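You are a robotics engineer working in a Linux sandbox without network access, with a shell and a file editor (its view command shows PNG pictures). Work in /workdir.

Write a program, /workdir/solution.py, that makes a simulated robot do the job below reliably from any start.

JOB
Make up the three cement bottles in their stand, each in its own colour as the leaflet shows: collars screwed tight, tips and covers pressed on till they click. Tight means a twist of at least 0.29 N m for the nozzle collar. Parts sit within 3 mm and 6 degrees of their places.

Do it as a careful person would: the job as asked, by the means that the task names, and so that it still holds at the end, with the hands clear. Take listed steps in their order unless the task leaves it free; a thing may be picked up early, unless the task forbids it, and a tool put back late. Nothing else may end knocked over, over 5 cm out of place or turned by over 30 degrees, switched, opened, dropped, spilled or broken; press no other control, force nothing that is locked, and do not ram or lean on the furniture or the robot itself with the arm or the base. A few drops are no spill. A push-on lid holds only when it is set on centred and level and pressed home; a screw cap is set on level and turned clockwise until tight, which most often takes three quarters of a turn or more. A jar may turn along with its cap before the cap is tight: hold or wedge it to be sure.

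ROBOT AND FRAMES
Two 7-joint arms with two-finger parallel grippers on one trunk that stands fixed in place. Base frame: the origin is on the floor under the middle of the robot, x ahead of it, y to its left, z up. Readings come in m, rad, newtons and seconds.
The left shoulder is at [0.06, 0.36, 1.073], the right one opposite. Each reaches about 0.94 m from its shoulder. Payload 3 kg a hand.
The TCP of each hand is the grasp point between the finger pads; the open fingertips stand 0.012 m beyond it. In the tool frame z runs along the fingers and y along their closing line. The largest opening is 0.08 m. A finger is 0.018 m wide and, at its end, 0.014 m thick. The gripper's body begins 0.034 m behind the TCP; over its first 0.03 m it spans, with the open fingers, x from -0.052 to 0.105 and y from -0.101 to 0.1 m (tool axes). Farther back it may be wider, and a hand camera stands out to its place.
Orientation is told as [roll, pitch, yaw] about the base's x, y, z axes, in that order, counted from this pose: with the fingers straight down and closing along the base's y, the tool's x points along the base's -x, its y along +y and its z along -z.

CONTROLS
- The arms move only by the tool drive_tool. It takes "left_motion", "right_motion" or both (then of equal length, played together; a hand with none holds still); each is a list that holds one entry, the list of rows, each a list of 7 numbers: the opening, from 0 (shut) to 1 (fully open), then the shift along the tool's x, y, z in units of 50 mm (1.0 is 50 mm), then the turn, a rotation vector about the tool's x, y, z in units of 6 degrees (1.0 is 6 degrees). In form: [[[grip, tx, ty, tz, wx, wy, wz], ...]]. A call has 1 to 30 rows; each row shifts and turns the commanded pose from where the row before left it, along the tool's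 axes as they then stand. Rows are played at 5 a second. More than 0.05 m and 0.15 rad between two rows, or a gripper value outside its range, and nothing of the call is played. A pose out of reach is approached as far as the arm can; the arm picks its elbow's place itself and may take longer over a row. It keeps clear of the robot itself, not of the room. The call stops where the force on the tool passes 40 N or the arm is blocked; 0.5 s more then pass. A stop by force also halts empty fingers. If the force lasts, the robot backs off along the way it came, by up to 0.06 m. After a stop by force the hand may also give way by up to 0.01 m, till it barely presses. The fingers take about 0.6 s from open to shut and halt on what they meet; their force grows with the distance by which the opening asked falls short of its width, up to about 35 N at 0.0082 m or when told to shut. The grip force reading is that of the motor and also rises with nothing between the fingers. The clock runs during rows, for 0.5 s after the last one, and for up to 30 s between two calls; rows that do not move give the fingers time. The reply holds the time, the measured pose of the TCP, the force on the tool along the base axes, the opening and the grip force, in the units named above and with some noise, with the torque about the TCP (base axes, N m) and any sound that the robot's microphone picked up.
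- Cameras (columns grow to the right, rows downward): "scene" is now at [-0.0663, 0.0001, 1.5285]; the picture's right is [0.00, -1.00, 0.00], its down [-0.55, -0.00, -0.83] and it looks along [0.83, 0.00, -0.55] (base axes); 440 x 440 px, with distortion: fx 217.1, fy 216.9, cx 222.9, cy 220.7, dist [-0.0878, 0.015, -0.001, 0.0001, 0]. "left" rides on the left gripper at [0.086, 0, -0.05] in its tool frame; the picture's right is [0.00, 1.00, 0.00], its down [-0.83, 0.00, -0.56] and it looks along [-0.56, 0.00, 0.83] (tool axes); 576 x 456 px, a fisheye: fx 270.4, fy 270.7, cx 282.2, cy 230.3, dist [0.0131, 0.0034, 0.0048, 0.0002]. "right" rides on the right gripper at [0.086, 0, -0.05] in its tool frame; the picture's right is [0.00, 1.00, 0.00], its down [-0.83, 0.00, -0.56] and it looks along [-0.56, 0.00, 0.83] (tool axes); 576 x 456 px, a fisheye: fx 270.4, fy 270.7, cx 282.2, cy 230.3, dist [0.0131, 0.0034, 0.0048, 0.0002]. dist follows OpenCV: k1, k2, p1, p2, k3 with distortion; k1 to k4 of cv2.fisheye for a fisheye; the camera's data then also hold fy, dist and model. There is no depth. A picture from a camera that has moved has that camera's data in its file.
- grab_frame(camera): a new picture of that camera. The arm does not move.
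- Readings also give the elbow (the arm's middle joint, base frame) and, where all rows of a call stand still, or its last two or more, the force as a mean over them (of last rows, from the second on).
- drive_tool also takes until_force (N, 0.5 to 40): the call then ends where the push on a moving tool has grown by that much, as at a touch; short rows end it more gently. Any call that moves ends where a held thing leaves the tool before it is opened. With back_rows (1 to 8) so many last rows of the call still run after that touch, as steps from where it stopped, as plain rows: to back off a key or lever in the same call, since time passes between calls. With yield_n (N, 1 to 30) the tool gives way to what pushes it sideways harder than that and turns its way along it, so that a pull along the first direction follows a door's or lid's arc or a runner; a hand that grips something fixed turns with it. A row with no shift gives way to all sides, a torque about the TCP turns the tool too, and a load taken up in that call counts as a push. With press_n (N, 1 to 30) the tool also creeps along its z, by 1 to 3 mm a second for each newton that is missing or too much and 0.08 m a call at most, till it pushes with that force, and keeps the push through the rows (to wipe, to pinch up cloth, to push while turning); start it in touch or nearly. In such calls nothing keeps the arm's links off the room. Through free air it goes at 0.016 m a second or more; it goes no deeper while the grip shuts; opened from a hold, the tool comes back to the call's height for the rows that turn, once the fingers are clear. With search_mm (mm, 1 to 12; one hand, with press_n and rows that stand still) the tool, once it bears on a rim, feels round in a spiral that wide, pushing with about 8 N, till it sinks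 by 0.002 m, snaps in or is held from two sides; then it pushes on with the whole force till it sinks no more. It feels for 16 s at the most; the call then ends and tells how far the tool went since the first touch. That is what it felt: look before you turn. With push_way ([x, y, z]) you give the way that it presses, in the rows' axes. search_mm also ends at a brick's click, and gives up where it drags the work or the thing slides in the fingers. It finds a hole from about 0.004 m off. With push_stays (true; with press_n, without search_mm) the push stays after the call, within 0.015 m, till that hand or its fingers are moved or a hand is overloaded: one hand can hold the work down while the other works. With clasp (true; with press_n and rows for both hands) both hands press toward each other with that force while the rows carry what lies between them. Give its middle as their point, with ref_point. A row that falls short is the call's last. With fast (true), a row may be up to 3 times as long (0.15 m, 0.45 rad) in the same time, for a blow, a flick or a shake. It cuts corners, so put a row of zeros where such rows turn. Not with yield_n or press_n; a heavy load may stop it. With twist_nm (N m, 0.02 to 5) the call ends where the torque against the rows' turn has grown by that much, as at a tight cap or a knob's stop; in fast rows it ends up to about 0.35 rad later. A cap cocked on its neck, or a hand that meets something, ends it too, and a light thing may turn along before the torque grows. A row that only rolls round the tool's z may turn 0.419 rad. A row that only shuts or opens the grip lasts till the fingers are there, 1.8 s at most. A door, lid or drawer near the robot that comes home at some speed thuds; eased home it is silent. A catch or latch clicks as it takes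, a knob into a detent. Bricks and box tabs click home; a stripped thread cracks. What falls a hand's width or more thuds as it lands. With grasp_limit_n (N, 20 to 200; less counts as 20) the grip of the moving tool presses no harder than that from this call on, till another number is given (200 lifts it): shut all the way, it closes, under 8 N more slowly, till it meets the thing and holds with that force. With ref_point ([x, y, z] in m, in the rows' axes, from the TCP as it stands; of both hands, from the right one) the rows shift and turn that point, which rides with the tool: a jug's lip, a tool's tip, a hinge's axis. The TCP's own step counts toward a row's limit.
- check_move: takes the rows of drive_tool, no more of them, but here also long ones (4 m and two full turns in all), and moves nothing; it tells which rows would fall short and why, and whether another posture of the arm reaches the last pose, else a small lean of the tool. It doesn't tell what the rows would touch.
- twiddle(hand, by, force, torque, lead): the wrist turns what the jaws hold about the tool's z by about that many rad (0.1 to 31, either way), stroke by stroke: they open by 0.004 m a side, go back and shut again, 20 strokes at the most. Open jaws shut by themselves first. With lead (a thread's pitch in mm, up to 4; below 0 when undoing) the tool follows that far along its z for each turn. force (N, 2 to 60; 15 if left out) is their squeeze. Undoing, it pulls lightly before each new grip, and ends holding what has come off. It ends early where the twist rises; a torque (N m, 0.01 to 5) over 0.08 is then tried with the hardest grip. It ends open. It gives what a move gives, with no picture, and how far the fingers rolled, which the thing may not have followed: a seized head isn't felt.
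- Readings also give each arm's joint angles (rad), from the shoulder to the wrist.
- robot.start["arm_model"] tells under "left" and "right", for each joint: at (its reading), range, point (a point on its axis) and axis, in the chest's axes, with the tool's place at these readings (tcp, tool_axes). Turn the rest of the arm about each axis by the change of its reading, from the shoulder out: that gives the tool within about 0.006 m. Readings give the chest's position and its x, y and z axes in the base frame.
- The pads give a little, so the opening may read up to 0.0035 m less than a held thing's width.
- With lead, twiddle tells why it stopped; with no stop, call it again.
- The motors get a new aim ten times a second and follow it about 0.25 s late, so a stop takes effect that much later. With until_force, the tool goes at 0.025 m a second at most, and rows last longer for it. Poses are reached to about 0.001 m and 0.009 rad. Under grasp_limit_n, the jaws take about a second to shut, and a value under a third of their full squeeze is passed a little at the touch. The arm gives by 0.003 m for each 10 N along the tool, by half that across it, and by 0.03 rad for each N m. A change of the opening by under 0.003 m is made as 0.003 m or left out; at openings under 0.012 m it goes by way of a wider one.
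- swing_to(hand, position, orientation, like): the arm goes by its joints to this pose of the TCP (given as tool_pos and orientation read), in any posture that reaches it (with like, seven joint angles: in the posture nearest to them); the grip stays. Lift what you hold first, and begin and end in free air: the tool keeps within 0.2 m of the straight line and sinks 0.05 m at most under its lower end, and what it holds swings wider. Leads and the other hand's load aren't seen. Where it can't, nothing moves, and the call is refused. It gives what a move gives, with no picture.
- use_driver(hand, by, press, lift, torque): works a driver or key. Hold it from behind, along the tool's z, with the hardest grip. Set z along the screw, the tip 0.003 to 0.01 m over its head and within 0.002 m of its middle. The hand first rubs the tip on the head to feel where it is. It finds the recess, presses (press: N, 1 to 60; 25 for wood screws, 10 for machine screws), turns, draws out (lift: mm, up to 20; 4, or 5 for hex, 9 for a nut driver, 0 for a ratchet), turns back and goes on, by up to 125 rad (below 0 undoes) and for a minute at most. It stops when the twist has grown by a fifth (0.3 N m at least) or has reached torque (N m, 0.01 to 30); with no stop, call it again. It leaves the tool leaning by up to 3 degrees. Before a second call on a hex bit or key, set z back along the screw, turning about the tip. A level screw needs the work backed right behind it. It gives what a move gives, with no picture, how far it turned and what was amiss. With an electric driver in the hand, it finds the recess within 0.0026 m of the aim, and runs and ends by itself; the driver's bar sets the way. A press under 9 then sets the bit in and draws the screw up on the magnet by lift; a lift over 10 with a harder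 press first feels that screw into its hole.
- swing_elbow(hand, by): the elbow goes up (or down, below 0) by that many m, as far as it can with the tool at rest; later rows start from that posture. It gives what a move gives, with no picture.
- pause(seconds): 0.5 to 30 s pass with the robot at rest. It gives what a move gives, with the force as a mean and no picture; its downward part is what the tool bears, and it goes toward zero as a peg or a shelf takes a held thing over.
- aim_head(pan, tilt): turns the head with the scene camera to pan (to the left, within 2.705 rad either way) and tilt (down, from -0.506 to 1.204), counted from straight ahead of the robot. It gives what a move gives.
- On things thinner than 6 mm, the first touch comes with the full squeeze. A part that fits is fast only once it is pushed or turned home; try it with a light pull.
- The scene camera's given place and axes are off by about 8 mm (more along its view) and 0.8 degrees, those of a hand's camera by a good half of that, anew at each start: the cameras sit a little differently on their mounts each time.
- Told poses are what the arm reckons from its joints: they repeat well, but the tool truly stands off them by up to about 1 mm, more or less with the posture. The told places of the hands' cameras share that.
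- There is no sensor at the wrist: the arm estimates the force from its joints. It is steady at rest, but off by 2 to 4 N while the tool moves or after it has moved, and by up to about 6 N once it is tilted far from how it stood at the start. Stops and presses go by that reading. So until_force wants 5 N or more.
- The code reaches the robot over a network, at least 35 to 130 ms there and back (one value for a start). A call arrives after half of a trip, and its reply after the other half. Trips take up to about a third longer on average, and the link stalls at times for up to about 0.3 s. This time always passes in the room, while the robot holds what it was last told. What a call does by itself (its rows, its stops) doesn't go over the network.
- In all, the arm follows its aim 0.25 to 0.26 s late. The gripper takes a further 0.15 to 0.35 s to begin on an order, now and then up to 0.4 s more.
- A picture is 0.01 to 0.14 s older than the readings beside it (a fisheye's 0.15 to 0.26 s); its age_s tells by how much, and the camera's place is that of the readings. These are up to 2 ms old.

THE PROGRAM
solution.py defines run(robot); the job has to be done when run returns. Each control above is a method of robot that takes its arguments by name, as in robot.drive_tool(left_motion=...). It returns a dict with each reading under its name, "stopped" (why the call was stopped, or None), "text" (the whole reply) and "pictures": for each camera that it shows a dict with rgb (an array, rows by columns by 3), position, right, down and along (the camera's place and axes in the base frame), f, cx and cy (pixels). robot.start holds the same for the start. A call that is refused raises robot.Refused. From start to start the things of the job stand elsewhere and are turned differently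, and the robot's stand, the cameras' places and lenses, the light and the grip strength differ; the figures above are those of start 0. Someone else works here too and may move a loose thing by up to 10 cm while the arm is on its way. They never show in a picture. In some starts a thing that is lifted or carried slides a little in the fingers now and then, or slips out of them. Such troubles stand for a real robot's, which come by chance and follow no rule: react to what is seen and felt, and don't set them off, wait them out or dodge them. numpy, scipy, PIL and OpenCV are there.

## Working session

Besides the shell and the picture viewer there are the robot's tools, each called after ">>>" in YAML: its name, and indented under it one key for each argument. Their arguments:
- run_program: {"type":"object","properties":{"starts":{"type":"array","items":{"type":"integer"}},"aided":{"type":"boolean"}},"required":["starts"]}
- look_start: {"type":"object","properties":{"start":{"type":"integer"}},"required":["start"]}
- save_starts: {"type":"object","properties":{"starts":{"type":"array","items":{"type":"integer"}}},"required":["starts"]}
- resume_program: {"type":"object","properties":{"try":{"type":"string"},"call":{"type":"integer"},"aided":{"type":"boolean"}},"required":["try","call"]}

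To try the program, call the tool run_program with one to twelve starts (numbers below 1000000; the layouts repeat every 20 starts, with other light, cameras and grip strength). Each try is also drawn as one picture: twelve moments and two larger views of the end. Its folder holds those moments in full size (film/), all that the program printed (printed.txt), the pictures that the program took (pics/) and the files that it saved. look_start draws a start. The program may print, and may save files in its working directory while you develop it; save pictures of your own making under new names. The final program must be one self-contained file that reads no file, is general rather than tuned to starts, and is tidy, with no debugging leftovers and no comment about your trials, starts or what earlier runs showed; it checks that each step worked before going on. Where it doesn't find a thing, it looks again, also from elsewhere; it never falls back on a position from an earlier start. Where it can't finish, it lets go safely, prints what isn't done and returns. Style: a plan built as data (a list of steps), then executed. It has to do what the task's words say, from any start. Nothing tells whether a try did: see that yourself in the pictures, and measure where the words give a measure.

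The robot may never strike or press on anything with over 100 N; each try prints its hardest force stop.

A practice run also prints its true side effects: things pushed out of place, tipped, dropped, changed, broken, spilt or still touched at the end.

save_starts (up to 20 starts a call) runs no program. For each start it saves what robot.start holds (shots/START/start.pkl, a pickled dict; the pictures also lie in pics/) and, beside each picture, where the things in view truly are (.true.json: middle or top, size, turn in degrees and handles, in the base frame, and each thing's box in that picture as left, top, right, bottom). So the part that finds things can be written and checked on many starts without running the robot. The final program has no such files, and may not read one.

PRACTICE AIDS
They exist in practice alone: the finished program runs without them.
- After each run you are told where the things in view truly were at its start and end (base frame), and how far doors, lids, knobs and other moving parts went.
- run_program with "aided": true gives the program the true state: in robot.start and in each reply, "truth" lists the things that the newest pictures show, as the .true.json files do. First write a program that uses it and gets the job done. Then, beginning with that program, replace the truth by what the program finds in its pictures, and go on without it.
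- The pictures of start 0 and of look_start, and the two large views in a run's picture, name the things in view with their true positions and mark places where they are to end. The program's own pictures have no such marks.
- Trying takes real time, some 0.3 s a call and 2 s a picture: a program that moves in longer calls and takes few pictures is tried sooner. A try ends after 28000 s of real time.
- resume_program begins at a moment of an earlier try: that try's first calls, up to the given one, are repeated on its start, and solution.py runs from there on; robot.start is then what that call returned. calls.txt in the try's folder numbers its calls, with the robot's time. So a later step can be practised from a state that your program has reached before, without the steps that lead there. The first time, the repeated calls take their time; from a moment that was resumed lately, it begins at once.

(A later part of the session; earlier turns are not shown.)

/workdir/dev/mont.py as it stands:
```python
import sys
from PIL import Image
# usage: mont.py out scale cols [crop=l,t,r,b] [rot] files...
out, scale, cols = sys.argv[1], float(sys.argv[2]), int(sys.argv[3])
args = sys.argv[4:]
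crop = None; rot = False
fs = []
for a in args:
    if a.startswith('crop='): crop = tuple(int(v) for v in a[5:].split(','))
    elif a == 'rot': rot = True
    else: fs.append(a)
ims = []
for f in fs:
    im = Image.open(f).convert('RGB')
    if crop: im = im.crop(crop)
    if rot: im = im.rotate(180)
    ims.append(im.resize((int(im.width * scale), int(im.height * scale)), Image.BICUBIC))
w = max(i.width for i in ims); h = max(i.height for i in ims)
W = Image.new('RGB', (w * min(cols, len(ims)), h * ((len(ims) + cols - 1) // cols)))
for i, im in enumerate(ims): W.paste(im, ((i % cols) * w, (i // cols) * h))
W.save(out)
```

View /tmp/a.png

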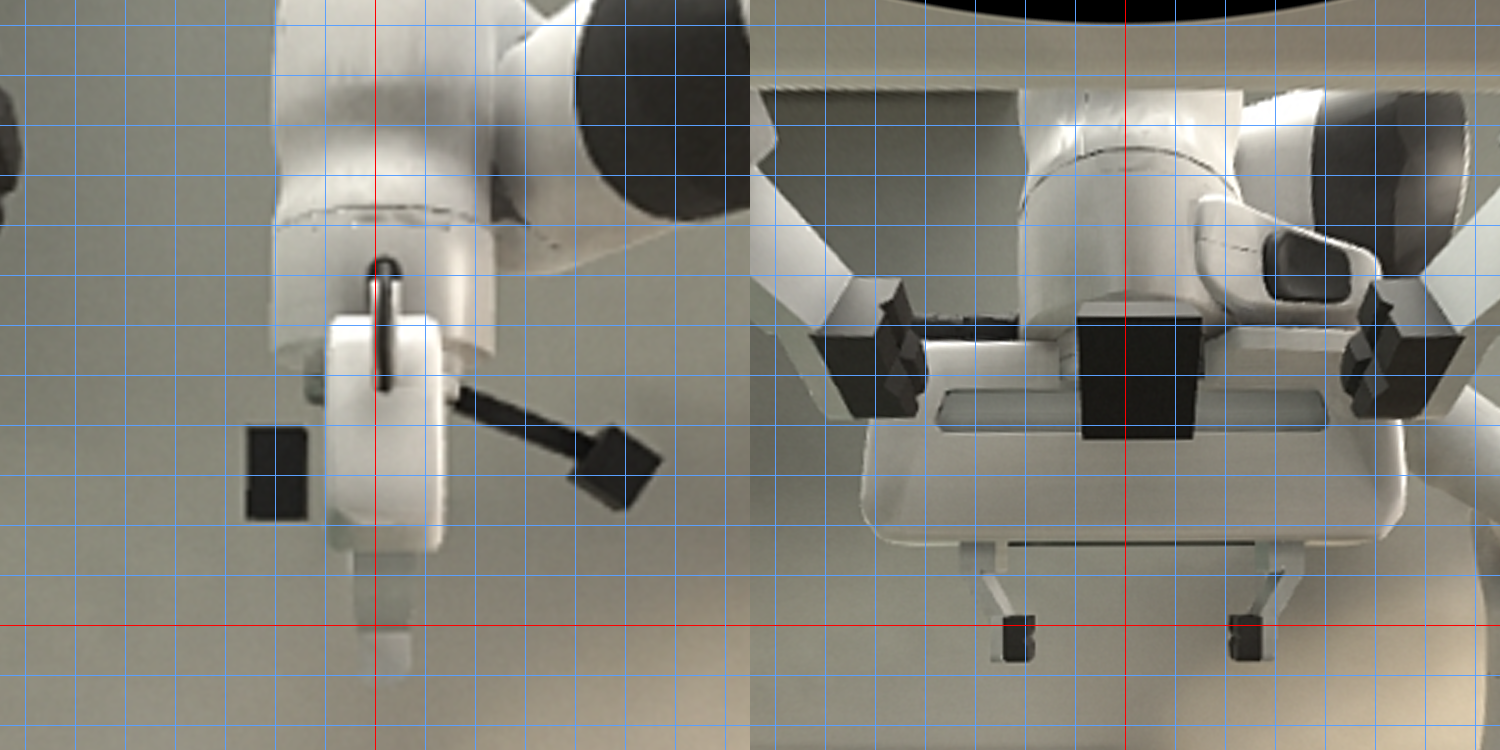

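```bash
cd /workdir; tail -2 runs/009_start0/calls.txt; cat > dev/lib1.py <<'EOF'
import numpy as np, pickle
from scipy.spatial.transform import Rotation as Rot
R0 = np.diag([-1.0, 1.0, -1.0])
def rpy(r, p, y):
    return Rot.from_euler('xyz', [r, p, y]).as_matrix() @ R0
def ori(yaw, tilt=0.0):
    return rpy(0, tilt, yaw)
class Rig:
    def __init__(s, robot, verbose=False):
        s.r = robot; s.last = robot.start; s.v = verbose
        s.grip = {h: (0.0 if robot.start[h + '_gripper_force'] > 10 else min(1.0, robot.start[h + '_width'] / 0.08)) for h in ('left', 'right')}
        s.cmd = {h: s.pose(h) for h in s.grip}
    def pose(s, h):
        return np.array(s.last[h + '_tool_pos']), rpy(*s.last[h + '_orientation'])
    def F(s, h): return np.array(s.last[h + '_contact_force'])
    def note(s, rep):
        if 'left_tool_pos' in rep: s.last = rep
        return rep
    def sync(s, h): s.cmd[h] = s.pose(h)
    def path(s, h, p, R, step, turn, spin=0):
        p0, Ra = s.cmd[h]
        # split into a roll about the tool z and the rest
        rel = Ra.T @ R
        roll = np.arctan2(rel[1, 0] - rel[0, 1], rel[0, 0] + rel[1, 1])
        swing = Rot.from_matrix(rel @ Rot.from_rotvec([0, 0, -roll]).as_matrix()).as_rotvec()
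        q7 = s.last[h + '_joint angles'][6]; sg = 1 if h == 'right' else -1
        roll = min((roll + 2 * np.pi * k for k in (-1, 0, 1)), key=lambda r: abs(q7 + sg * r + 0.785))
        n = max(1, int(np.ceil(max(np.linalg.norm(p - p0) / step, np.hypot(np.linalg.norm(swing), roll) / turn))))
        return [(p0 + (p - p0) * t, Ra @ Rot.from_rotvec(swing * t).as_matrix() @ Rot.from_rotvec([0, 0, roll * t]).as_matrix()) for t in np.arange(1, n + 1) / n]
    def play(s, h, poses, **kw):
        for i in range(0, len(poses), 30):
            rows = []; p0, Ra = s.cmd[h]
            for p, R in poses[i:i + 30]:
                rows.append([float(v) for v in [s.grip[h], *(Ra.T @ (p - p0) / 0.05), *(np.degrees(Rot.from_matrix(Ra.T @ R).as_rotvec()) / 6)]])
                p0, Ra = p, R
            rep = s.note(s.r.drive_tool(**{h + '_motion': [rows]}, **kw))
            s.cmd[h] = (p0, Ra)
            if rep['stopped']:
                q, Q = s.pose(h)
                if 'measured one' in rep['stopped']: s.sync(h)
                else:
                    d = p0 - poses[0][0]
                    if np.linalg.norm(d) > 1e-6:
                        d /= np.linalg.norm(d); s.cmd[h] = (p0 + d * ((q - p0) @ d), Ra)
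                    else: s.sync(h)
                break
        return rep
    def go(s, h, p, R=None, step=0.04, turn=0.13, **kw):
        p = np.array(p, float)
        R = s.cmd[h][1] if R is None else R
        rep = s.play(h, s.path(h, p, R, step, turn), **kw)
        q, Q = s.pose(h)
        if s.v or rep['stopped'] and not kw or np.linalg.norm(q - p) > 0.003 and not kw: print('go', h, p.round(4), 'err', ((q - p) * 1000).round(1), np.degrees(Rot.from_matrix(Q @ R.T).as_rotvec()).round(1), (rep['stopped'] or '')[:90], 'F', rep[h + '_contact_force'])
        return rep
    def hold(s, h, g, n=1, **kw):
        s.grip[h] = g
        return s.note(s.r.drive_tool(**{h + '_motion': [[[g, 0, 0, 0, 0, 0, 0]] * n]}, **kw))
    def near(s, p, r=0.03, cam='right', pat=''):
        rep = s.r.grab_frame(camera=cam)
        return [t for t in rep['truth'] if np.linalg.norm(np.array(t['centre'])[:2] - np.array(p)[:2]) < r and 'board' not in t['name'] and pat in t['name']]
    def tell(s, tag, h, p=None, r=0.03, pat=''):
        rep = s.last
        L = [l for l in rep['text'].split('\n') if not l.startswith(('left', 'right', 'chest', 'head', 'time_s'))]
        T = s.near(s.pose(h)[0] if p is None else p, r, h, pat)
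        print(tag, rep[h + '_tool_pos'], 'F', rep[h + '_contact_force'], 'w', rep[h + '_width'], '|', '; '.join(f"{t['name'][:8]} {t['centre']} t{t['tilt']}" for t in T), '>>' * bool(L), *[l[:70] for l in L])
        return T
EOF
cat dev/lib1.py > solution.py; cat >> solution.py <<'EOF'
def run(robot):
    g = Rig(robot); h = 'right'
    p, R = g.pose(h)
    g.cmd[h] = (p - [0, 0, 0.0115], R)
    g.go(h, p + [0, 0, 0.0005]); g.tell('unload', h)
    g.hold(h, 0.5)
    g.go(h, [0.755, -0.02, 0.87]); g.sync(h)
    B = g.tell('bottle', h, pat='collar')[0]['centre']
    for name, src, zg in (('tip', [0.75, -0.185], 0.7495), ('cover', [0.68, -0.185], 0.755)):
        g.grip[h] = 0.3
        g.go(h, [*src, 0.89], ori(0)); g.go(h, [*src, 0.79]); g.go(h, [*src, zg], step=0.015); g.tell('at', h)
        g.hold(h, 0); g.tell('shut', h)
        g.go(h, [*src, zg + 0.015], step=0.005); g.tell('up', h)
        g.go(h, [*src, 0.89]); g.go(h, [B[0], B[1], 0.89])
        z0 = 0.830 + 0.0135 + 0.003 if name == 'tip' else 0.856 + 0.019 + 0.002
        g.go(h, [B[0], B[1], z0], step=0.015); g.tell('over', h)
        if name == 'cover': g.go(h, [B[0], B[1], z0 - 0.012], step=0.003); g.tell('over', h)
        z = g.cmd[h][0][2]
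        for i in range(14):
            z -= 0.002
            g.go(h, [B[0], B[1], z], step=0.001); g.tell(f'{z:.4f}', h, pat=name)
            if g.F(h)[2] > 24: break
        g.go(h, [B[0], B[1], g.pose(h)[0][2]]); g.tell('unload', h, pat=name)
        g.hold(h, 0.3); g.go(h, [B[0], B[1], 0.90]); g.tell('left', h)
EOF
```

```text
151 184.7 s drive_tool
152 184.8 s grab_frame
```

>>> resume_program:
  try: "009_start0"
  call: 151
  aided: true

```text
start 0: the program ran to its end; ended at 246 s after 89 calls; force stops 0; side effects: none; picture: runs/011_start0/film.png
truly, at the start (base frame, m): blue-banded bottle middle [0.72, 0.385, 0.766], turned -90.0 degrees; green-banded bottle middle [0.81, 0.33, 0.766], turned -90.0 degrees; yellow-banded bottle middle [0.81, 0.435, 0.766], turned -90.0 degrees; nozzle collar middle [0.83, -0.305, 0.743], turned -90.0 degrees; dispensing tip middle [0.75, -0.235, 0.752], turned -90.0 degrees; tip cover middle [0.68, -0.285, 0.75], turned -90.0 degrees; nozzle collar middle [0.83, -0.185, 0.743], turned -90.0 degrees; dispensing tip middle [0.75, -0.285, 0.752], turned -90.0 degrees; tip cover middle [0.68, -0.235, 0.75], turned -90.0 degrees; nozzle collar middle [0.83, -0.245, 0.743], turned -90.0 degrees; dispensing tip middle [0.75, -0.185, 0.752], turned -90.0 degrees; tip cover middle [0.68, -0.185, 0.75], turned -90.0 degrees; bottle stand middle [0.755, 0.055, 0.742], turned -90.0 degrees; cement bottle board middle [0.75, 0.055, 0.73], turned -90.0 degrees
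truly, at the end (base frame, m): blue-banded bottle middle [0.757, 0.13, 0.772], turned -90.0 degrees; green-banded bottle middle [0.756, 0.055, 0.772], turned -90.0 degrees; yellow-banded bottle middle [0.758, -0.02, 0.772], turned 68.0 degrees; nozzle collar middle [0.83, -0.305, 0.743], turned -90.0 degrees; dispensing tip middle [0.75, -0.235, 0.752], turned -90.0 degrees; tip cover middle [0.68, -0.285, 0.75], turned -90.0 degrees; nozzle collar middle [0.83, -0.185, 0.743], turned -90.0 degrees; dispensing tip middle [0.75, -0.285, 0.752], turned -90.0 degrees; tip cover middle [0.68, -0.235, 0.75], turned -90.0 degrees; nozzle collar middle [0.758, -0.02, 0.815], turned 85.0 degrees; dispensing tip middle [0.758, -0.02, 0.841], turned -90.0 degrees; tip cover middle [0.758, -0.02, 0.849], turned -89.0 degrees; bottle stand middle [0.757, 0.055, 0.742], turned -90.0 degrees; cement bottle board middle [0.75, 0.055, 0.73], turned -90.0 degrees; leaflet middle [1.051, 0.056, 0.853], turned -87.0 degrees
 [0.758, -0.02, 0.815] t0; dispensi [0.758, -0.02, 0.841] t0; tip cove [0.757, -0.021, 0.872] t1 
over [0.757, -0.02, 0.8649] F [-0.9, 0.5, 1.9] w 0.0124 | yellow-b [0.758, -0.02, 0.772] t0; nozzle c [0.758, -0.02, 0.815] t0; dispensi [0.758, -0.02, 0.841] t0; tip cove [0.757, -0.02, 0.86] t1 
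0.8630 [0.7571, -0.0203, 0.8625] F [0.3, 0.7, 1.8] w 0.0124 | tip cove [0.756, -0.021, 0.858] t1 
0.8610 [0.757, -0.0203, 0.8602] F [0.9, 0.6, 0.9] w 0.0124 | tip cove [0.756, -0.021, 0.856] t0 
0.8590 [0.757, -0.0203, 0.8583] F [0.1, 0.2, 0.7] w 0.0124 | tip cove [0.756, -0.021, 0.853] t0 
0.8570 [0.7568, -0.0201, 0.8561] F [1.0, 0.8, 1.2] w 0.0124 | tip cove [0.756, -0.02, 0.851] t0 
0.8550 [0.7573, -0.0211, 0.8554] F [1.1, 1.3, 2.5] w 0.0124 | tip cove [0.757, -0.021, 0.85] t0 
0.8530 [0.7579, -0.0204, 0.8551] F [1.0, 0.6, 6.1] w 0.0124 | tip cove [0.757, -0.021, 0.85] t0 
go right [ 0.757 -0.02   0.851] err [1.2 0.  3.9] [ 0.  -0.4 -0. ]  F [0.8, 0.2, 9.1]
0.8510 [0.7582, -0.02, 0.8549] F [0.8, 0.2, 9.1] w 0.0124 | tip cove [0.758, -0.02, 0.85] t1 
go right [ 0.757 -0.02   0.849] err [ 1.3 -0.3  5.8] [ 0.1 -0.6  0. ]  F [0.7, 0.4, 11.5]
0.8490 [0.7583, -0.0203, 0.8548] F [0.7, 0.4, 11.5] w 0.0124 | tip cove [0.758, -0.021, 0.85] t1 
go right [ 0.757 -0.02   0.847] err [2.  0.  7.7] [ 0.1 -0.6  0. ]  F [0.4, -0.3, 13.6]
0.8470 [0.759, -0.02, 0.8547] F [0.4, -0.3, 13.6] w 0.0124 | tip cove [0.759, -0.02, 0.85] t1 
go right [ 0.757 -0.02   0.845] err [2.2 0.  8.5] [ 0.1 -0.6  0. ]  F [0.0, -1.1, 16.4]
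0.8450 [0.7592, -0.02, 0.8535] F [0.0, -1.1, 16.4] w 0.0124 | tip cove [0.759, -0.02, 0.849] t1 >> heard: snap
go right [ 0.757 -0.02   0.843] err [ 2.   0.1 10.4] [ 0.2 -0.7  0. ]  F [0.1, -1.2, 18.8]
0.8430 [0.759, -0.0199, 0.8534] F [0.1, -1.2, 18.8] w 0.0124 | tip cove [0.759, -0.02, 0.849] t1 
go right [ 0.757 -0.02   0.841] err [ 2.3  0.5 12.3] [ 0.2 -0.8  0. ]  F [-0.6, -1.7, 22.0]
0.8410 [0.7593, -0.0195, 0.8533] F [-0.6, -1.7, 22.0] w 0.0124 | tip cove [0.759, -0.02, 0.849] t1 
go right [ 0.757 -0.02   0.839] err [ 2.7  0.5 14.2] [ 0.3 -0.8  0. ]  F [-1.6, -1.5, 24.8]
0.8390 [0.7597, -0.0195, 0.8532] F [-1.6, -1.5, 24.8] w 0.0124 | tip cove [0.759, -0.02, 0.848] t1 
unload [0.7579, -0.0207, 0.854] F [2.3, 0.3, 4.7] w 0.0124 | tip cove [0.757, -0.021, 0.849] t0 
left [0.7571, -0.0202, 0.8978] F [1.9, -0.1, -0.4] w 0.0244 | yellow-b [0.758, -0.02, 0.772] t0; nozzle c [0.758, -0.02, 0.815] t0; dispensi [0.758, -0.02, 0.841] t0; tip cove [0.758, -0.02, 0.849] t0
```

```bash
cd /workdir; cut -c1-260 runs/011_start0/printed.txt | head -28
```

```text
unload [0.7563, -0.0201, 0.8132] F [2.8, -1.0, -0.9] w 0.0248 | yellow-b [0.756, -0.02, 0.772] t0; nozzle c [0.757, -0.021, 0.816] t1 
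bottle [0.7524, -0.0203, 0.8706] F [2.6, -1.0, -0.1] w 0.04 | nozzle c [0.757, -0.02, 0.815] t0 
at [0.7508, -0.186, 0.7515] F [0.2, -0.9, -0.4] w 0.024 | dispensi [0.75, -0.185, 0.752] t0 
shut [0.7508, -0.1855, 0.7512] F [1.0, 1.2, -1.0] w 0.0112 | dispensi [0.75, -0.186, 0.753] t2 
up [0.7505, -0.1865, 0.7658] F [0.5, -0.3, -2.0] w 0.0112 | dispensi [0.75, -0.187, 0.767] t2 
over [0.7573, -0.0202, 0.8475] F [0.9, -1.5, 1.6] w 0.0112 | yellow-b [0.757, -0.02, 0.772] t0; nozzle c [0.757, -0.02, 0.815] t0; dispensi [0.757, -0.021, 0.849] t2 
0.8445 [0.7573, -0.0204, 0.846] F [1.0, -1.0, 3.1] w 0.0112 | dispensi [0.757, -0.021, 0.848] t2 
0.8425 [0.7577, -0.0201, 0.8446] F [1.1, -1.2, 5.6] w 0.0112 | dispensi [0.757, -0.021, 0.846] t2 
go right [ 0.757  -0.02    0.8405] err [ 0.9 -0.1  3.6] [ 0.  -0.3  0. ]  F [0.7, -1.4, 7.5]
0.8405 [0.7579, -0.0201, 0.8441] F [0.7, -1.4, 7.5] w 0.0112 | dispensi [0.757, -0.021, 0.846] t2 
go right [ 0.757  -0.02    0.8385] err [0.6 0.  4.9] [ 0.  -0.4  0. ]  F [0.8, -1.3, 10.3]
0.8385 [0.7576, -0.02, 0.8434] F [0.8, -1.3, 10.3] w 0.0112 | dispensi [0.757, -0.021, 0.845] t2 
go right [ 0.757  -0.02    0.8365] err [ 1.  -0.3  6. ] [ 0.  -0.5  0. ]  F [0.7, -1.3, 10.9]
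0.8365 [0.758, -0.0203, 0.8425] F [0.7, -1.3, 10.9] w 0.0112 | dispensi [0.757, -0.021, 0.844] t2 
go right [ 0.757  -0.02    0.8345] err [ 1.1 -0.1  7.3] [ 0.1 -0.5  0. ]  F [1.0, -1.4, 13.4]
0.8345 [0.7581, -0.0201, 0.8418] F [1.0, -1.4, 13.4] w 0.0112 | dispensi [0.757, -0.021, 0.844] t2 
go right [ 0.757  -0.02    0.8325] err [ 1.2 -0.4  6.1] [ 0.  -0.5  0. ]  F [0.9, -1.0, 12.7]
0.8325 [0.7582, -0.0204, 0.8386] F [0.9, -1.0, 12.7] w 0.0112 | dispensi [0.757, -0.021, 0.84] t2 >> heard: snap
go right [ 0.757  -0.02    0.8305] err [ 1.6 -0.2  7.9] [ 0.1 -0.6  0. ]  F [0.3, -1.5, 15.7]
0.8305 [0.7586, -0.0202, 0.8384] F [0.3, -1.5, 15.7] w 0.0112 | dispensi [0.758, -0.021, 0.84] t1 
go right [ 0.757  -0.02    0.8285] err [1.9 0.4 9.9] [ 0.1 -0.7  0. ]  F [-0.1, -2.2, 19.3]
0.8285 [0.7589, -0.0196, 0.8384] F [-0.1, -2.2, 19.3] w 0.0112 | dispensi [0.758, -0.02, 0.84] t1 
go right [ 0.757  -0.02    0.8265] err [ 2.   0.5 11.8] [ 0.2 -0.8  0. ]  F [-0.1, -2.5, 21.6]
0.8265 [0.759, -0.0195, 0.8383] F [-0.1, -2.5, 21.6] w 0.0112 | dispensi [0.758, -0.02, 0.84] t1 
go right [ 0.757  -0.02    0.8245] err [ 2.4  0.5 13.8] [ 0.2 -0.8  0. ]  F [-1.2, -2.3, 24.5]
0.8245 [0.7594, -0.0195, 0.8383] F [-1.2, -2.3, 24.5] w 0.0112 | dispensi [0.759, -0.02, 0.84] t1 
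unload [0.7574, -0.0206, 0.8388] F [0.4, -1.1, 3.9] w 0.0112 | dispensi [0.757, -0.021, 0.841] t0 
left [0.7577, -0.0208, 0.8993] F [1.2, -2.5, -1.6] w 0.024 | yellow-b [0.758, -0.02, 0.772] t0; nozzle c [0.758, -0.02, 0.815] t0; dispensi [0.758, -0.02, 0.841] t0 
```

```bash
cd /workdir; cat dev/lib1.py > solution.py; cat >> solution.py <<'EOF'
def run(robot):
    g = Rig(robot, True)
    R = Rot.from_euler('x', -0.97).as_matrix() @ rpy(0, 0, -1.57)
    g.go('left', [0.55, 0.25, 1.0], rpy(0, 0, -1.57))
    g.go('left', [0.55, 0.12, 1.03], R)
    print(robot.grab_frame(camera='left')['pictures']['left']['position'])
    g.go('right', [0.55, -0.05, 0.98], ori(0))
    for yaw, y in ((0.5, 0.03), (0.5, 0.06), (0.9, 0.06)):
        g.go('right', [0.55, y, 0.97], ori(yaw)); robot.grab_frame(camera='left')
    g.go('right', [0.55, -0.05, 0.98], ori(0))
    g.go('left', [0.55, 0.25, 1.0], rpy(0, 0, -1.57))
    g.go('left', [0.62, 0.25, 0.9], rpy(0, 0, 0))
    g.go('left', [0.85, 0.25, 0.95], rpy(0, -0.6, 0))
    g.go('left', [0.88, 0.1, 0.88], rpy(0, -0.6, 0))
    for w in (1, 0.7, 0.4, 0.15):
        g.hold('left', w); robot.grab_frame(camera='left')
EOF
```

```text
(no output)
```

>>> run_program:
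  starts: [1]
  aided: true

```text
start 1: the program ran to its end; ended at 29 s after 23 calls; force stops 2, the hardest at 44 N; side effects: none; picture: runs/012_start1/film.png
truly, at the start (base frame, m): blue-banded bottle middle [0.72, 0.385, 0.766], turned -90.0 degrees; green-banded bottle middle [0.81, 0.33, 0.766], turned -90.0 degrees; yellow-banded bottle middle [0.81, 0.435, 0.766], turned -90.0 degrees; nozzle collar middle [0.83, -0.305, 0.743], turned -90.0 degrees; dispensing tip middle [0.75, -0.235, 0.752], turned -90.0 degrees; tip cover middle [0.68, -0.285, 0.75], turned -90.0 degrees; nozzle collar middle [0.83, -0.185, 0.743], turned -90.0 degrees; dispensing tip middle [0.75, -0.285, 0.752], turned -90.0 degrees; tip cover middle [0.68, -0.235, 0.75], turned -90.0 degrees; nozzle collar middle [0.83, -0.245, 0.743], turned -90.0 degrees; dispensing tip middle [0.75, -0.185, 0.752], turned -90.0 degrees; tip cover middle [0.68, -0.185, 0.75], turned -90.0 degrees; bottle stand middle [0.755, 0.055, 0.742], turned -90.0 degrees; cement bottle board middle [0.75, 0.055, 0.73], turned -90.0 degrees
truly, at the end (base frame, m): blue-banded bottle middle [0.72, 0.385, 0.766], turned -90.0 degrees; green-banded bottle middle [0.81, 0.33, 0.766], turned -90.0 degrees; yellow-banded bottle middle [0.81, 0.435, 0.766], turned -90.0 degrees; nozzle collar middle [0.83, -0.305, 0.743], turned -90.0 degrees; dispensing tip middle [0.75, -0.235, 0.752], turned -90.0 degrees; tip cover middle [0.68, -0.285, 0.75], turned -90.0 degrees; nozzle collar middle [0.83, -0.185, 0.743], turned -90.0 degrees; dispensing tip middle [0.75, -0.285, 0.752], turned -90.0 degrees; tip cover middle [0.68, -0.235, 0.75], turned -90.0 degrees; nozzle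 collar middle [0.83, -0.245, 0.743], turned -90.0 degrees; dispensing tip middle [0.75, -0.185, 0.752], turned -90.0 degrees; tip cover middle [0.68, -0.185, 0.75], turned -90.0 degrees; bottle stand middle [0.755, 0.055, 0.742], turned -90.0 degrees; leaflet middle [1.065, 0.104, 0.853], turned -88.0 degrees; cement bottle board middle [0.75, 0.055, 0.73], turned -90.0 degrees
go left [0.55 0.25 1.  ] err [0.3 0.4 0.3] [-0.1 -0.   0.1]  F [1.1, 0.1, -0.8]
go left [0.55 0.12 1.03] err [ 0.8 -0.5  1.4] [ 0.2  0.1 -0. ]  F [2.0, 0.8, -1.6]
[0.5514 0.209  0.989 ]
go right [ 0.55 -0.05  0.98] err [0.  0.7 0.3] [-0.2  0.   0. ]  F [1.9, -1.9, 0.3]
go right [0.55 0.03 0.97] err [ 5.8 -6.5 -0.4] [ 1.1  1.  -0.6]  F [11.0, -14.1, 0.9]
go right [0.55 0.06 0.97] err [  8.7 -20.   -2.8] [2.8 1.4 0.3] stopped in row 1 (right hand): the force on the tool passed its limit at 44 N (the reading F [1.4, 1.2, 0.5]
go right [0.55 0.06 0.97] err [  9.1 -10.3  -0.9] [ 0.5  1.9 -5.2] stopped in row 4 (left hand): the force on the tool passed its limit at 40 N (the readings F [0.2, -0.6, 1.5]
go right [ 0.55 -0.05  0.98] err [-0.1 -0.3  0.8] [-0.2 -0.1 -0.1]  F [1.6, 1.2, -0.9]
go left [0.55 0.25 1.  ] err [ 3.6 22.3  3.1] [ 0.7  0.2 -2.4]  F [-0.2, -0.6, 0.4]
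go left [0.62 0.25 0.9 ] err [ 2.1 20.   2.4] [ 0.8  0.7 -2.5]  F [0.1, 0.2, 0.8]
go left [0.85 0.25 0.95] err [1.6 9.1 0.3] [ 0.8  0.7 -2.7]  F [-0.2, -0.4, -1.7]
go left [0.88 0.1  0.88] err [-5.5  9.2 -1.7] [ 1.   0.5 -2.4]  F [0.5, 0.9, -1.5]
```

```bash
cd /workdir; python3 dev/mont.py /tmp/a.png 2 3 rot crop=140,140,440,380 $(ls runs/012_start1/pics/*left.png | tail -7 | head -6); python3 -c "
from PIL import Image; import numpy as np
a=np.array(Image.open('/tmp/a.png'))/255.; Image.fromarray((a**0.55*255).astype('uint8')).save('/tmp/a.png')"
```

```text
(no output)
```

View /tmp/a.png

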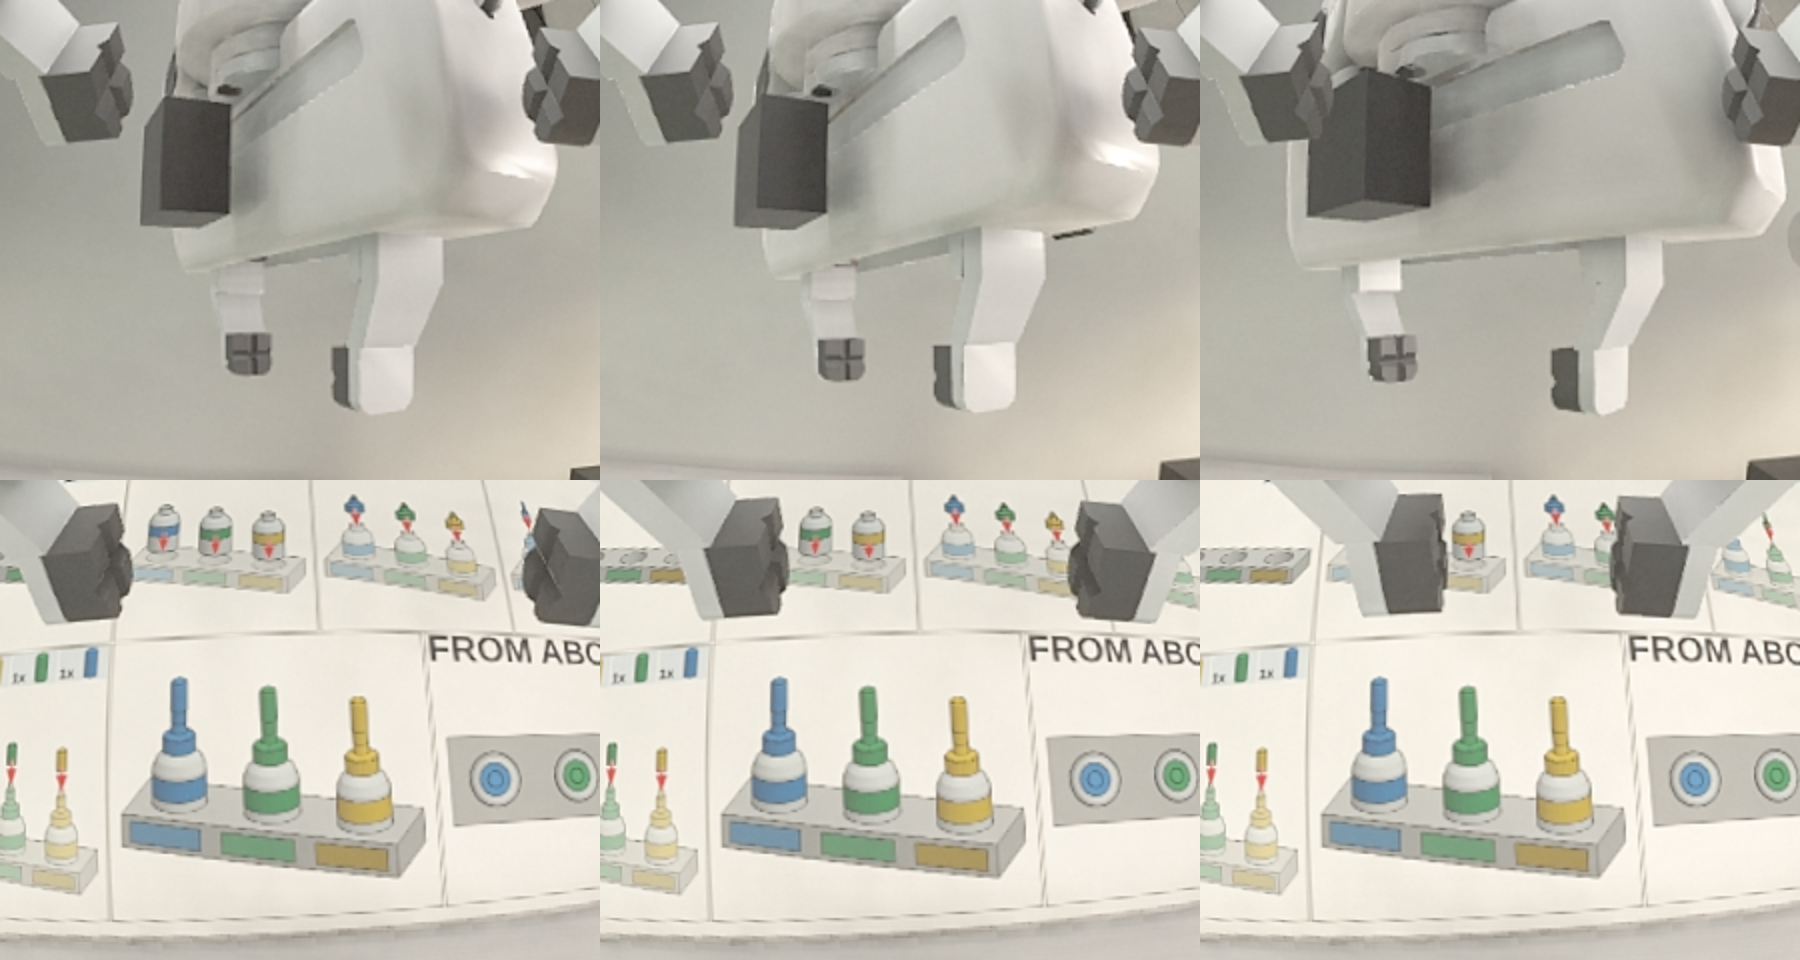

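```bash
cd /workdir; cat dev/lib1.py > solution.py; cat >> solution.py <<'EOF'
def run(robot):
    g = Rig(robot); h = 'right'
    R = ori(np.pi, 0.35)
    g.grip[h] = 0.3
    g.go(h, [0.75, -0.235, 0.85], R)
    tests = [('tip', (0.75, -0.185), 0.736, 0.0, 0.0095), ('tip', (0.75, -0.235), 0.736, -0.003, 0.008), ('tip', (0.75, -0.285), 0.736, -0.005, 0.0075),
             ('cover', (0.68, -0.185), 0.736, 0.0, 0.014), ('cover', (0.68, -0.235), 0.736, -0.003, 0.014), ('cover', (0.68, -0.285), 0.736, 0.003, 0.014),
             ('collar', (0.83, -0.185), 0.728, 0.0, 0.0095), ('collar', (0.83, -0.245), 0.728, -0.003, 0.008), ('collar', (0.83, -0.305), 0.728, -0.005, 0.0075)]
    for rnd in range(2):
      for name, xy, foot, xc, hc in tests:
        op = 0.45 if name == 'collar' else 0.27
        g.grip[h] = op
        p = np.array([*xy, foot + hc]) - R @ [xc, 0, 0.006]
        g.go(h, p + [0, 0, 0.045], R); g.go(h, p + [0, 0, 0.003], step=0.015); g.go(h, p, step=0.001)
        e = (g.pose(h)[0] - p) * 1000
        g.hold(h, 0, **({'grasp_limit_n': 20} if rnd else {})); g.tell(f'{name} {xc} {e.round(1)} shut', h, xy, 0.02)
        if rnd: g.hold(h, 0, grasp_limit_n=200)
        g.go(h, p + [0, 0, 0.01], step=0.004); g.tell('      up', h, xy, 0.02)
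        g.go(h, p + [0, 0, 0.0005], step=0.002); g.hold(h, op); g.go(h, p + [0, 0, 0.045], step=0.02)
EOF
```

```text
(no output)
```

>>> resume_program:
  try: "003_start0"
  call: 34
  aided: true

```text
start 0: the program ran to its end; ended at 250 s after 190 calls; force stops 1, the hardest at 40 N; side effects: none; picture: runs/013_start0/film.png
truly, at the start (base frame, m): blue-banded bottle middle [0.72, 0.385, 0.766], turned -90.0 degrees; green-banded bottle middle [0.81, 0.33, 0.766], turned -90.0 degrees; yellow-banded bottle middle [0.81, 0.435, 0.766], turned -90.0 degrees; nozzle collar middle [0.83, -0.305, 0.743], turned -90.0 degrees; dispensing tip middle [0.75, -0.235, 0.752], turned -90.0 degrees; tip cover middle [0.68, -0.285, 0.75], turned -90.0 degrees; nozzle collar middle [0.83, -0.185, 0.743], turned -90.0 degrees; dispensing tip middle [0.75, -0.285, 0.752], turned -90.0 degrees; tip cover middle [0.68, -0.235, 0.75], turned -90.0 degrees; nozzle collar middle [0.83, -0.245, 0.743], turned -90.0 degrees; dispensing tip middle [0.75, -0.185, 0.752], turned -90.0 degrees; tip cover middle [0.68, -0.185, 0.75], turned -90.0 degrees; bottle stand middle [0.755, 0.055, 0.742], turned -90.0 degrees; cement bottle board middle [0.75, 0.055, 0.73], turned -90.0 degrees
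truly, at the end (base frame, m): blue-banded bottle middle [0.755, 0.13, 0.772], turned -90.0 degrees; green-banded bottle middle [0.755, 0.055, 0.772], turned -90.0 degrees; yellow-banded bottle middle [0.755, -0.02, 0.772], turned -90.0 degrees; nozzle collar middle [0.829, -0.305, 0.743], turned -90.0 degrees; dispensing tip middle [0.749, -0.235, 0.752], turned -90.0 degrees; tip cover middle [0.679, -0.285, 0.75], turned -90.0 degrees; nozzle collar middle [0.83, -0.186, 0.743], turned -90.0 degrees; dispensing tip middle [0.75, -0.285, 0.752], turned -89.0 degrees; tip cover middle [0.68, -0.235, 0.75], turned -90.0 degrees; nozzle collar middle [0.83, -0.245, 0.743], turned -90.0 degrees; dispensing tip middle [0.75, -0.186, 0.752], turned -90.0 degrees; tip cover middle [0.679, -0.186, 0.75], turned -90.0 degrees; cement bottle board middle [0.75, 0.055, 0.73], turned -90.0 degrees; bottle stand middle [0.755, 0.055, 0.742], turned -90.0 degrees; leaflet middle [1.051, 0.056, 0.853], turned -87.0 degrees
  F [0.7, 0.1, 0.9]
cover -0.003 [-4.7 -0.4 -6.3] shut [0.676, -0.2354, 0.7504] F [1.2, 0.6, -0.1] w 0.0128 | tip cove [0.68, -0.236, 0.75] t0 
go right [ 0.6808 -0.235   0.7667] err [-5.  -0.1 -6.8] [-0.  -0.1 -0. ]  F [0.3, -0.4, -1.4]
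      up [0.6758, -0.2351, 0.7599] F [0.3, -0.4, -1.4] w 0.0124 | tip cove [0.68, -0.235, 0.76] t0 
go right [ 0.6808 -0.235   0.7572] err [-4.8 -0.2 -6.8] [-0.  -0.1 -0. ]  F [0.8, -0.2, 3.1]
go right [ 0.6808 -0.235   0.8017] err [-5.4 -0.3 -6.7] [-0.  -0.1 -0. ]  F [1.4, -1.5, -1.3]
go right [ 0.6751 -0.285   0.7996] err [-4.9  0.8 -6.5] [ 0.1 -0.2  0.1]  F [1.6, -1.8, 0.6]
go right [ 0.6751 -0.285   0.7576] err [-4.9  0.3 -6.9] [-0.  -0.2 -0. ]  F [2.1, -1.8, 0.4]
go right [ 0.6751 -0.285   0.7546] err [-5.1 -0.2 -4.9] [-0.  -0.2 -0. ]  F [0.6, -2.1, 4.4]
cover 0.003 [-5.1 -0.2 -4.9] shut [0.6699, -0.285, 0.7496] F [0.3, -0.5, 4.2] w 0.0124 | tip cove [0.679, -0.285, 0.75] t0 
go right [ 0.6751 -0.285   0.7646] err [-5.   0.2 -7.4] [ 0.  -0.1  0.1]  F [0.5, -1.8, -0.7]
      up [0.6701, -0.2848, 0.7572] F [0.5, -1.8, -0.7] w 0.012 | tip cove [0.679, -0.285, 0.758] t0 
go right [ 0.6751 -0.285   0.7551] err [-5.   0.  -5.5] [ 0.  -0.2  0.1]  F [-0.3, -2.0, 4.7]
go right [ 0.6751 -0.285   0.7996] err [-5.6  0.2 -6.9] [ 0.  -0.1  0.2]  F [1.1, -2.6, -0.7]
go right [ 0.8279 -0.185   0.7881] err [-5.5 -0.1 -7.7] [-0.1  0.1  0.1]  F [-2.0, -1.2, 1.4]
go right [ 0.8279 -0.185   0.7461] err [-6.1 -0.1 -3.8] [-0.   0.1  0.2] stopped in row 3 (right hand): the force on the tool passed its limit at 40 N (the reading F [0.8, 0.5, -0.2]
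collar 0.0 [0.6 0.1 0.6] shut [0.8284, -0.1848, 0.7436] F [0.6, -0.4, -1.1] w 0.026 | nozzle c [0.83, -0.185, 0.744] t3 >> stops so far: 1, the hardest at 40 N
      up [0.828, -0.185, 0.7529] F [2.7, -2.0, -2.2] w 0.0256 | nozzle c [0.829, -0.185, 0.754] t3 >> stops so far: 1, the hardest at 40 N
collar -0.003 [ 0.7  0.2 -0.3] shut [0.8312, -0.2456, 0.7427] F [1.7, -0.1, 0.4] w 0.0256 | nozzle c [0.83, -0.246, 0.744] t2 >> stops so far: 1, the hardest at 40 N
      up [0.8312, -0.2454, 0.7518] F [2.0, -1.5, -0.7] w 0.0256 | nozzle c [0.83, -0.246, 0.754] t2 >> stops so far: 1, the hardest at 40 N
collar -0.005 [ 0.6  0.1 -0.8] shut [0.8331, -0.3048, 0.7421] F [1.6, -1.8, 0.8] w 0.0256 | nozzle c [0.83, -0.305, 0.744] t2 >> stops so far: 1, the hardest at 40 N
      up [0.8329, -0.3052, 0.7523] F [2.7, -1.1, -0.1] w 0.0256 | nozzle c [0.829, -0.306, 0.754] t2 >> stops so far: 1, the hardest at 40 N
```

```bash
cd /workdir; cut -c1-260 runs/013_start0/printed.txt | head -22
```

```text
tip 0.0 [0.1 0.7 0.9] shut [0.748, -0.1844, 0.7519] F [0.1, -1.9, 0.9] w 0.0112 | dispensi [0.75, -0.185, 0.753] t0 
      up [0.7478, -0.1847, 0.7614] F [0.7, -1.9, 0.0] w 0.0112 | dispensi [0.75, -0.185, 0.762] t0 
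tip -0.003 [-0.3  0.6  0.1] shut [0.7505, -0.2344, 0.7508] F [0.2, -2.4, 1.7] w 0.0112 | dispensi [0.75, -0.235, 0.753] t0 
      up [0.7508, -0.2341, 0.7603] F [0.1, -1.0, 0.2] w 0.0112 | dispensi [0.75, -0.235, 0.762] t0 
tip -0.005 [-0.6  0.6 -0.5] shut [0.752, -0.2845, 0.7504] F [1.6, -2.3, 2.0] w 0.0112 | dispensi [0.75, -0.285, 0.753] t0 
      up [0.7518, -0.2848, 0.7601] F [1.2, -1.4, 0.1] w 0.0112 | dispensi [0.75, -0.285, 0.762] t0 
cover 0.0 [-1.   0.4 -1.1] shut [0.6769, -0.1846, 0.7545] F [1.3, -2.3, 0.4] w 0.0124 | tip cove [0.68, -0.185, 0.75] t0 
      up [0.6769, -0.1843, 0.7639] F [0.7, -2.2, -0.6] w 0.0124 | tip cove [0.68, -0.185, 0.759] t0 
cover -0.003 [-1.2  0.  -1.7] shut [0.6796, -0.235, 0.755] F [0.8, -0.4, 1.8] w 0.0124 | tip cove [0.68, -0.235, 0.75] t0 
      up [0.6789, -0.2344, 0.7645] F [0.5, -2.4, -0.2] w 0.0124 | tip cove [0.679, -0.235, 0.76] t0 
go right [ 0.6808 -0.235   0.8017] err [-1.7  0.3 -2.7] [-0.2 -0.1  0. ]  F [1.9, -1.0, -0.2]
go right [ 0.6751 -0.285   0.7576] err [-1.4 -0.1 -2.8] [-0.2  0.1  0. ]  F [0.0, -0.9, -0.3]
cover 0.003 [-1.3  0.  -2.2] shut [0.6738, -0.285, 0.7524] F [-0.6, -1.3, -0.2] w 0.0124 | tip cove [0.68, -0.285, 0.75] t0 
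go right [ 0.6751 -0.285   0.7646] err [-2.3  0.2 -2.5] [-0.2 -0.1  0. ]  F [0.3, -0.4, -0.7]
      up [0.6728, -0.2848, 0.7621] F [0.3, -0.4, -0.7] w 0.0124 | tip cove [0.679, -0.285, 0.76] t0 
go right [ 0.6751 -0.285   0.7551] err [-2.2  0.4 -2.9] [-0.2 -0.1  0. ]  F [0.0, -0.7, 3.0]
go right [ 0.6751 -0.285   0.7996] err [-2.6  0.2 -3.4] [-0.2 -0.1  0. ]  F [3.0, -0.4, -1.5]
go right [ 0.8279 -0.185   0.7881] err [-2.8  0.7 -2.3] [-0.2  0.2  0. ]  F [1.3, -1.7, 2.9]
collar 0.0 [-1.7  0.5 -0.9] shut [0.8264, -0.1843, 0.7422] F [1.0, -1.5, 4.5] w 0.026 | nozzle c [0.83, -0.184, 0.745] t5 
go right [ 0.8279 -0.185   0.7531] err [-2.5  0.5 -2.9] [-0.1 -0.1  0.1]  F [1.0, -1.6, 0.1]
      up [0.8254, -0.1845, 0.7502] F [1.0, -1.6, 0.1] w 0.026 | nozzle c [0.829, -0.184, 0.753] t5 
go right [ 0.8279 -0.185   0.7881] err [-2.5  0.3 -2.6] [ 0.  -0.1  0.1]  F [0.8, -2.0, -0.3]
```

```bash
cd /workdir; cat dev/lib1.py > solution.py; cat >> solution.py <<'EOF'
def run(robot):
    g = Rig(robot); h = 'right'
    R = ori(np.pi, 0.35)
    g.grip[h] = 0.3
    p = np.array([0.75, -0.235, 0.85])
    g.go(h, p, R)
    def err(): return ((g.pose(h)[0] - g.cmd[h][0]) * 1000).round(1)
    for name, dn, up, grip in (('sym', 0.015, 0.015, 0), ('slowdown', 0.001, 0.02, 0), ('slowup', 0.02, 0.001, 0), ('grip', 0.015, 0.015, 1), ('still', 0, 0, 0), ('griponly', 0, 0, 1)):
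        E = []
        for i in range(6):
            if dn: g.go(h, p - [0, 0, 0.02], step=dn, until_force=40) if 0 else g.play(h, g.path(h, p - [0, 0, 0.02], R, dn, 0.1))
            if grip: g.hold(h, 0.0); g.hold(h, 0.3)
            if up: g.play(h, g.path(h, p, R, up, 0.1))
            if not dn and not grip: g.hold(h, 0.3); g.hold(h, 0.3)
            E.append(err().tolist())
        print(name, E)
EOF
```

```text
(no output)
```

>>> resume_program:
  try: "003_start0"
  call: 34

```text
start 0: the program ran to its end; ended at 182 s after 85 calls; force stops 0; side effects: none; picture: runs/014_start0/film.png
truly, at the start (base frame, m): blue-banded bottle middle [0.72, 0.385, 0.766], turned -90.0 degrees; green-banded bottle middle [0.81, 0.33, 0.766], turned -90.0 degrees; yellow-banded bottle middle [0.81, 0.435, 0.766], turned -90.0 degrees; nozzle collar middle [0.83, -0.305, 0.743], turned -90.0 degrees; dispensing tip middle [0.75, -0.235, 0.752], turned -90.0 degrees; tip cover middle [0.68, -0.285, 0.75], turned -90.0 degrees; nozzle collar middle [0.83, -0.185, 0.743], turned -90.0 degrees; dispensing tip middle [0.75, -0.285, 0.752], turned -90.0 degrees; tip cover middle [0.68, -0.235, 0.75], turned -90.0 degrees; nozzle collar middle [0.83, -0.245, 0.743], turned -90.0 degrees; dispensing tip middle [0.75, -0.185, 0.752], turned -90.0 degrees; tip cover middle [0.68, -0.185, 0.75], turned -90.0 degrees; bottle stand middle [0.755, 0.055, 0.742], turned -90.0 degrees; cement bottle board middle [0.75, 0.055, 0.73], turned -90.0 degrees
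truly, at the end (base frame, m): blue-banded bottle middle [0.755, 0.13, 0.772], turned -90.0 degrees; green-banded bottle middle [0.755, 0.055, 0.772], turned -90.0 degrees; yellow-banded bottle middle [0.755, -0.02, 0.772], turned -90.0 degrees; nozzle collar middle [0.83, -0.305, 0.743], turned -90.0 degrees; dispensing tip middle [0.75, -0.235, 0.752], turned -90.0 degrees; tip cover middle [0.68, -0.285, 0.75], turned -90.0 degrees; nozzle collar middle [0.83, -0.185, 0.743], turned -90.0 degrees; dispensing tip middle [0.75, -0.285, 0.752], turned -90.0 degrees; tip cover middle [0.68, -0.235, 0.75], turned -90.0 degrees; nozzle collar middle [0.83, -0.245, 0.743], turned -90.0 degrees; dispensing tip middle [0.75, -0.185, 0.752], turned -90.0 degrees; tip cover middle [0.68, -0.185, 0.75], turned -90.0 degrees; bottle stand middle [0.755, 0.055, 0.742], turned -90.0 degrees; cement bottle board middle [0.75, 0.055, 0.73], turned -90.0 degrees; leaflet middle [1.051, 0.056, 0.853], turned -87.0 degrees
sym [[-0.1, -0.1, 0.2], [-0.1, 0.8, -0.2], [-0.2, -0.1, 0.8], [-0.2, -0.1, 0.1], [-0.5, -0.2, -0.1], [0.0, -0.3, 0.4]]
slowdown [[-0.1, 0.4, 0.5], [0.8, 0.5, 1.0], [1.0, -0.1, 0.2], [2.1, 0.4, 0.9], [2.4, 0.2, 0.4], [3.2, 0.7, 0.3]]
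slowup [[2.9, 0.7, 1.2], [2.1, 0.4, 0.8], [1.2, 0.4, 1.1], [0.9, 0.5, 0.5], [0.8, 0.6, 1.1], [0.2, 0.3, 0.3]]
grip [[-0.6, 0.4, 0.2], [-0.4, 0.4, 0.1], [-0.6, 0.2, 0.9], [-0.5, 0.1, 0.9], [-0.5, 0.9, 0.8], [-0.6, 0.5, 0.1]]
still [[-0.5, 0.5, 0.1], [-0.5, 0.5, 0.1], [-0.5, 0.5, 0.1], [-0.5, 0.5, 0.1], [-0.5, 0.5, 0.1], [-0.5, 0.5, 0.1]]
griponly [[-0.4, 0.5, 1.3], [-0.4, 0.5, 1.3], [-0.4, 0.5, 1.3], [-0.3, 0.5, 1.3], [-0.4, 0.5, 1.3], [-0.4, 0.5, 1.3]]
```

```bash
cd /workdir; cat dev/lib1.py > solution.py; cat >> solution.py <<'EOF'
def run(robot):
    g = Rig(robot); h = 'right'
    p = np.array([0.62, -0.235, 0.95])
    g.go(h, p, ori(0))
    for v in ([0.0004,0,0], [-0.0014,0,0], [0.0034,0,0], [-0.00686,0,0], [0,0.0026,0], [0,0,-0.0024], [0.00686, 0, 0.0188], [-0.00686, 0, -0.0188], [0.002,0,0.0188], [-0.002,0,-0.0188]):
        a, R = g.pose(h)
        for i in range(3): g.note(robot.drive_tool(right_motion=[[[1, *v, 0, 0, 0]] * 30]))
        print(v, (R.T @ (g.pose(h)[0] - a) / 90 / 0.05).round(5))
EOF
```

```text
(no output)
```

>>> resume_program:
  try: "003_start0"
  call: 34

```text
start 0: the program ran to its end; ended at 246 s after 31 calls; force stops 0; side effects: none; picture: runs/015_start0/film.png
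truly, at the start (base frame, m): blue-banded bottle middle [0.72, 0.385, 0.766], turned -90.0 degrees; green-banded bottle middle [0.81, 0.33, 0.766], turned -90.0 degrees; yellow-banded bottle middle [0.81, 0.435, 0.766], turned -90.0 degrees; nozzle collar middle [0.83, -0.305, 0.743], turned -90.0 degrees; dispensing tip middle [0.75, -0.235, 0.752], turned -90.0 degrees; tip cover middle [0.68, -0.285, 0.75], turned -90.0 degrees; nozzle collar middle [0.83, -0.185, 0.743], turned -90.0 degrees; dispensing tip middle [0.75, -0.285, 0.752], turned -90.0 degrees; tip cover middle [0.68, -0.235, 0.75], turned -90.0 degrees; nozzle collar middle [0.83, -0.245, 0.743], turned -90.0 degrees; dispensing tip middle [0.75, -0.185, 0.752], turned -90.0 degrees; tip cover middle [0.68, -0.185, 0.75], turned -90.0 degrees; bottle stand middle [0.755, 0.055, 0.742], turned -90.0 degrees; cement bottle board middle [0.75, 0.055, 0.73], turned -90.0 degrees
truly, at the end (base frame, m): blue-banded bottle middle [0.755, 0.13, 0.772], turned -90.0 degrees; green-banded bottle middle [0.755, 0.055, 0.772], turned -90.0 degrees; yellow-banded bottle middle [0.755, -0.02, 0.772], turned -90.0 degrees; nozzle collar middle [0.83, -0.305, 0.743], turned -90.0 degrees; dispensing tip middle [0.75, -0.235, 0.752], turned -90.0 degrees; tip cover middle [0.68, -0.285, 0.75], turned -90.0 degrees; nozzle collar middle [0.83, -0.185, 0.743], turned -90.0 degrees; dispensing tip middle [0.75, -0.285, 0.752], turned -90.0 degrees; tip cover middle [0.68, -0.235, 0.75], turned -90.0 degrees; nozzle collar middle [0.83, -0.245, 0.743], turned -90.0 degrees; dispensing tip middle [0.75, -0.185, 0.752], turned -90.0 degrees; tip cover middle [0.68, -0.185, 0.75], turned -90.0 degrees; bottle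 stand middle [0.755, 0.055, 0.742], turned -90.0 degrees; cement bottle board middle [0.75, 0.055, 0.73], turned -90.0 degrees
[0.0004, 0, 0] [ 2.e-05 -2.e-04  7.e-05]
[-0.0014, 0, 0] [-1.98e-03  9.00e-05  0.00e+00]
[0.0034, 0, 0] [ 3.89e-03  0.00e+00 -7.00e-05]
[-0.00686, 0, 0] [-5.91e-03 -1.60e-04  2.00e-05]
[0, 0.0026, 0] [ 7.00e-05  1.96e-03 -7.00e-05]
[0, 0, -0.0024] [-4.00e-05  2.00e-05 -2.02e-03]
[0.00686, 0, 0.0188] [5.930e-03 9.000e-05 1.813e-02]
[-0.00686, 0, -0.0188] [-5.740e-03 -2.000e-05 -1.797e-02]
[0.002, 0, 0.0188] [1.800e-03 7.000e-05 1.798e-02]
[-0.002, 0, -0.0188] [-1.890e-03 -2.000e-05 -1.796e-02]
```

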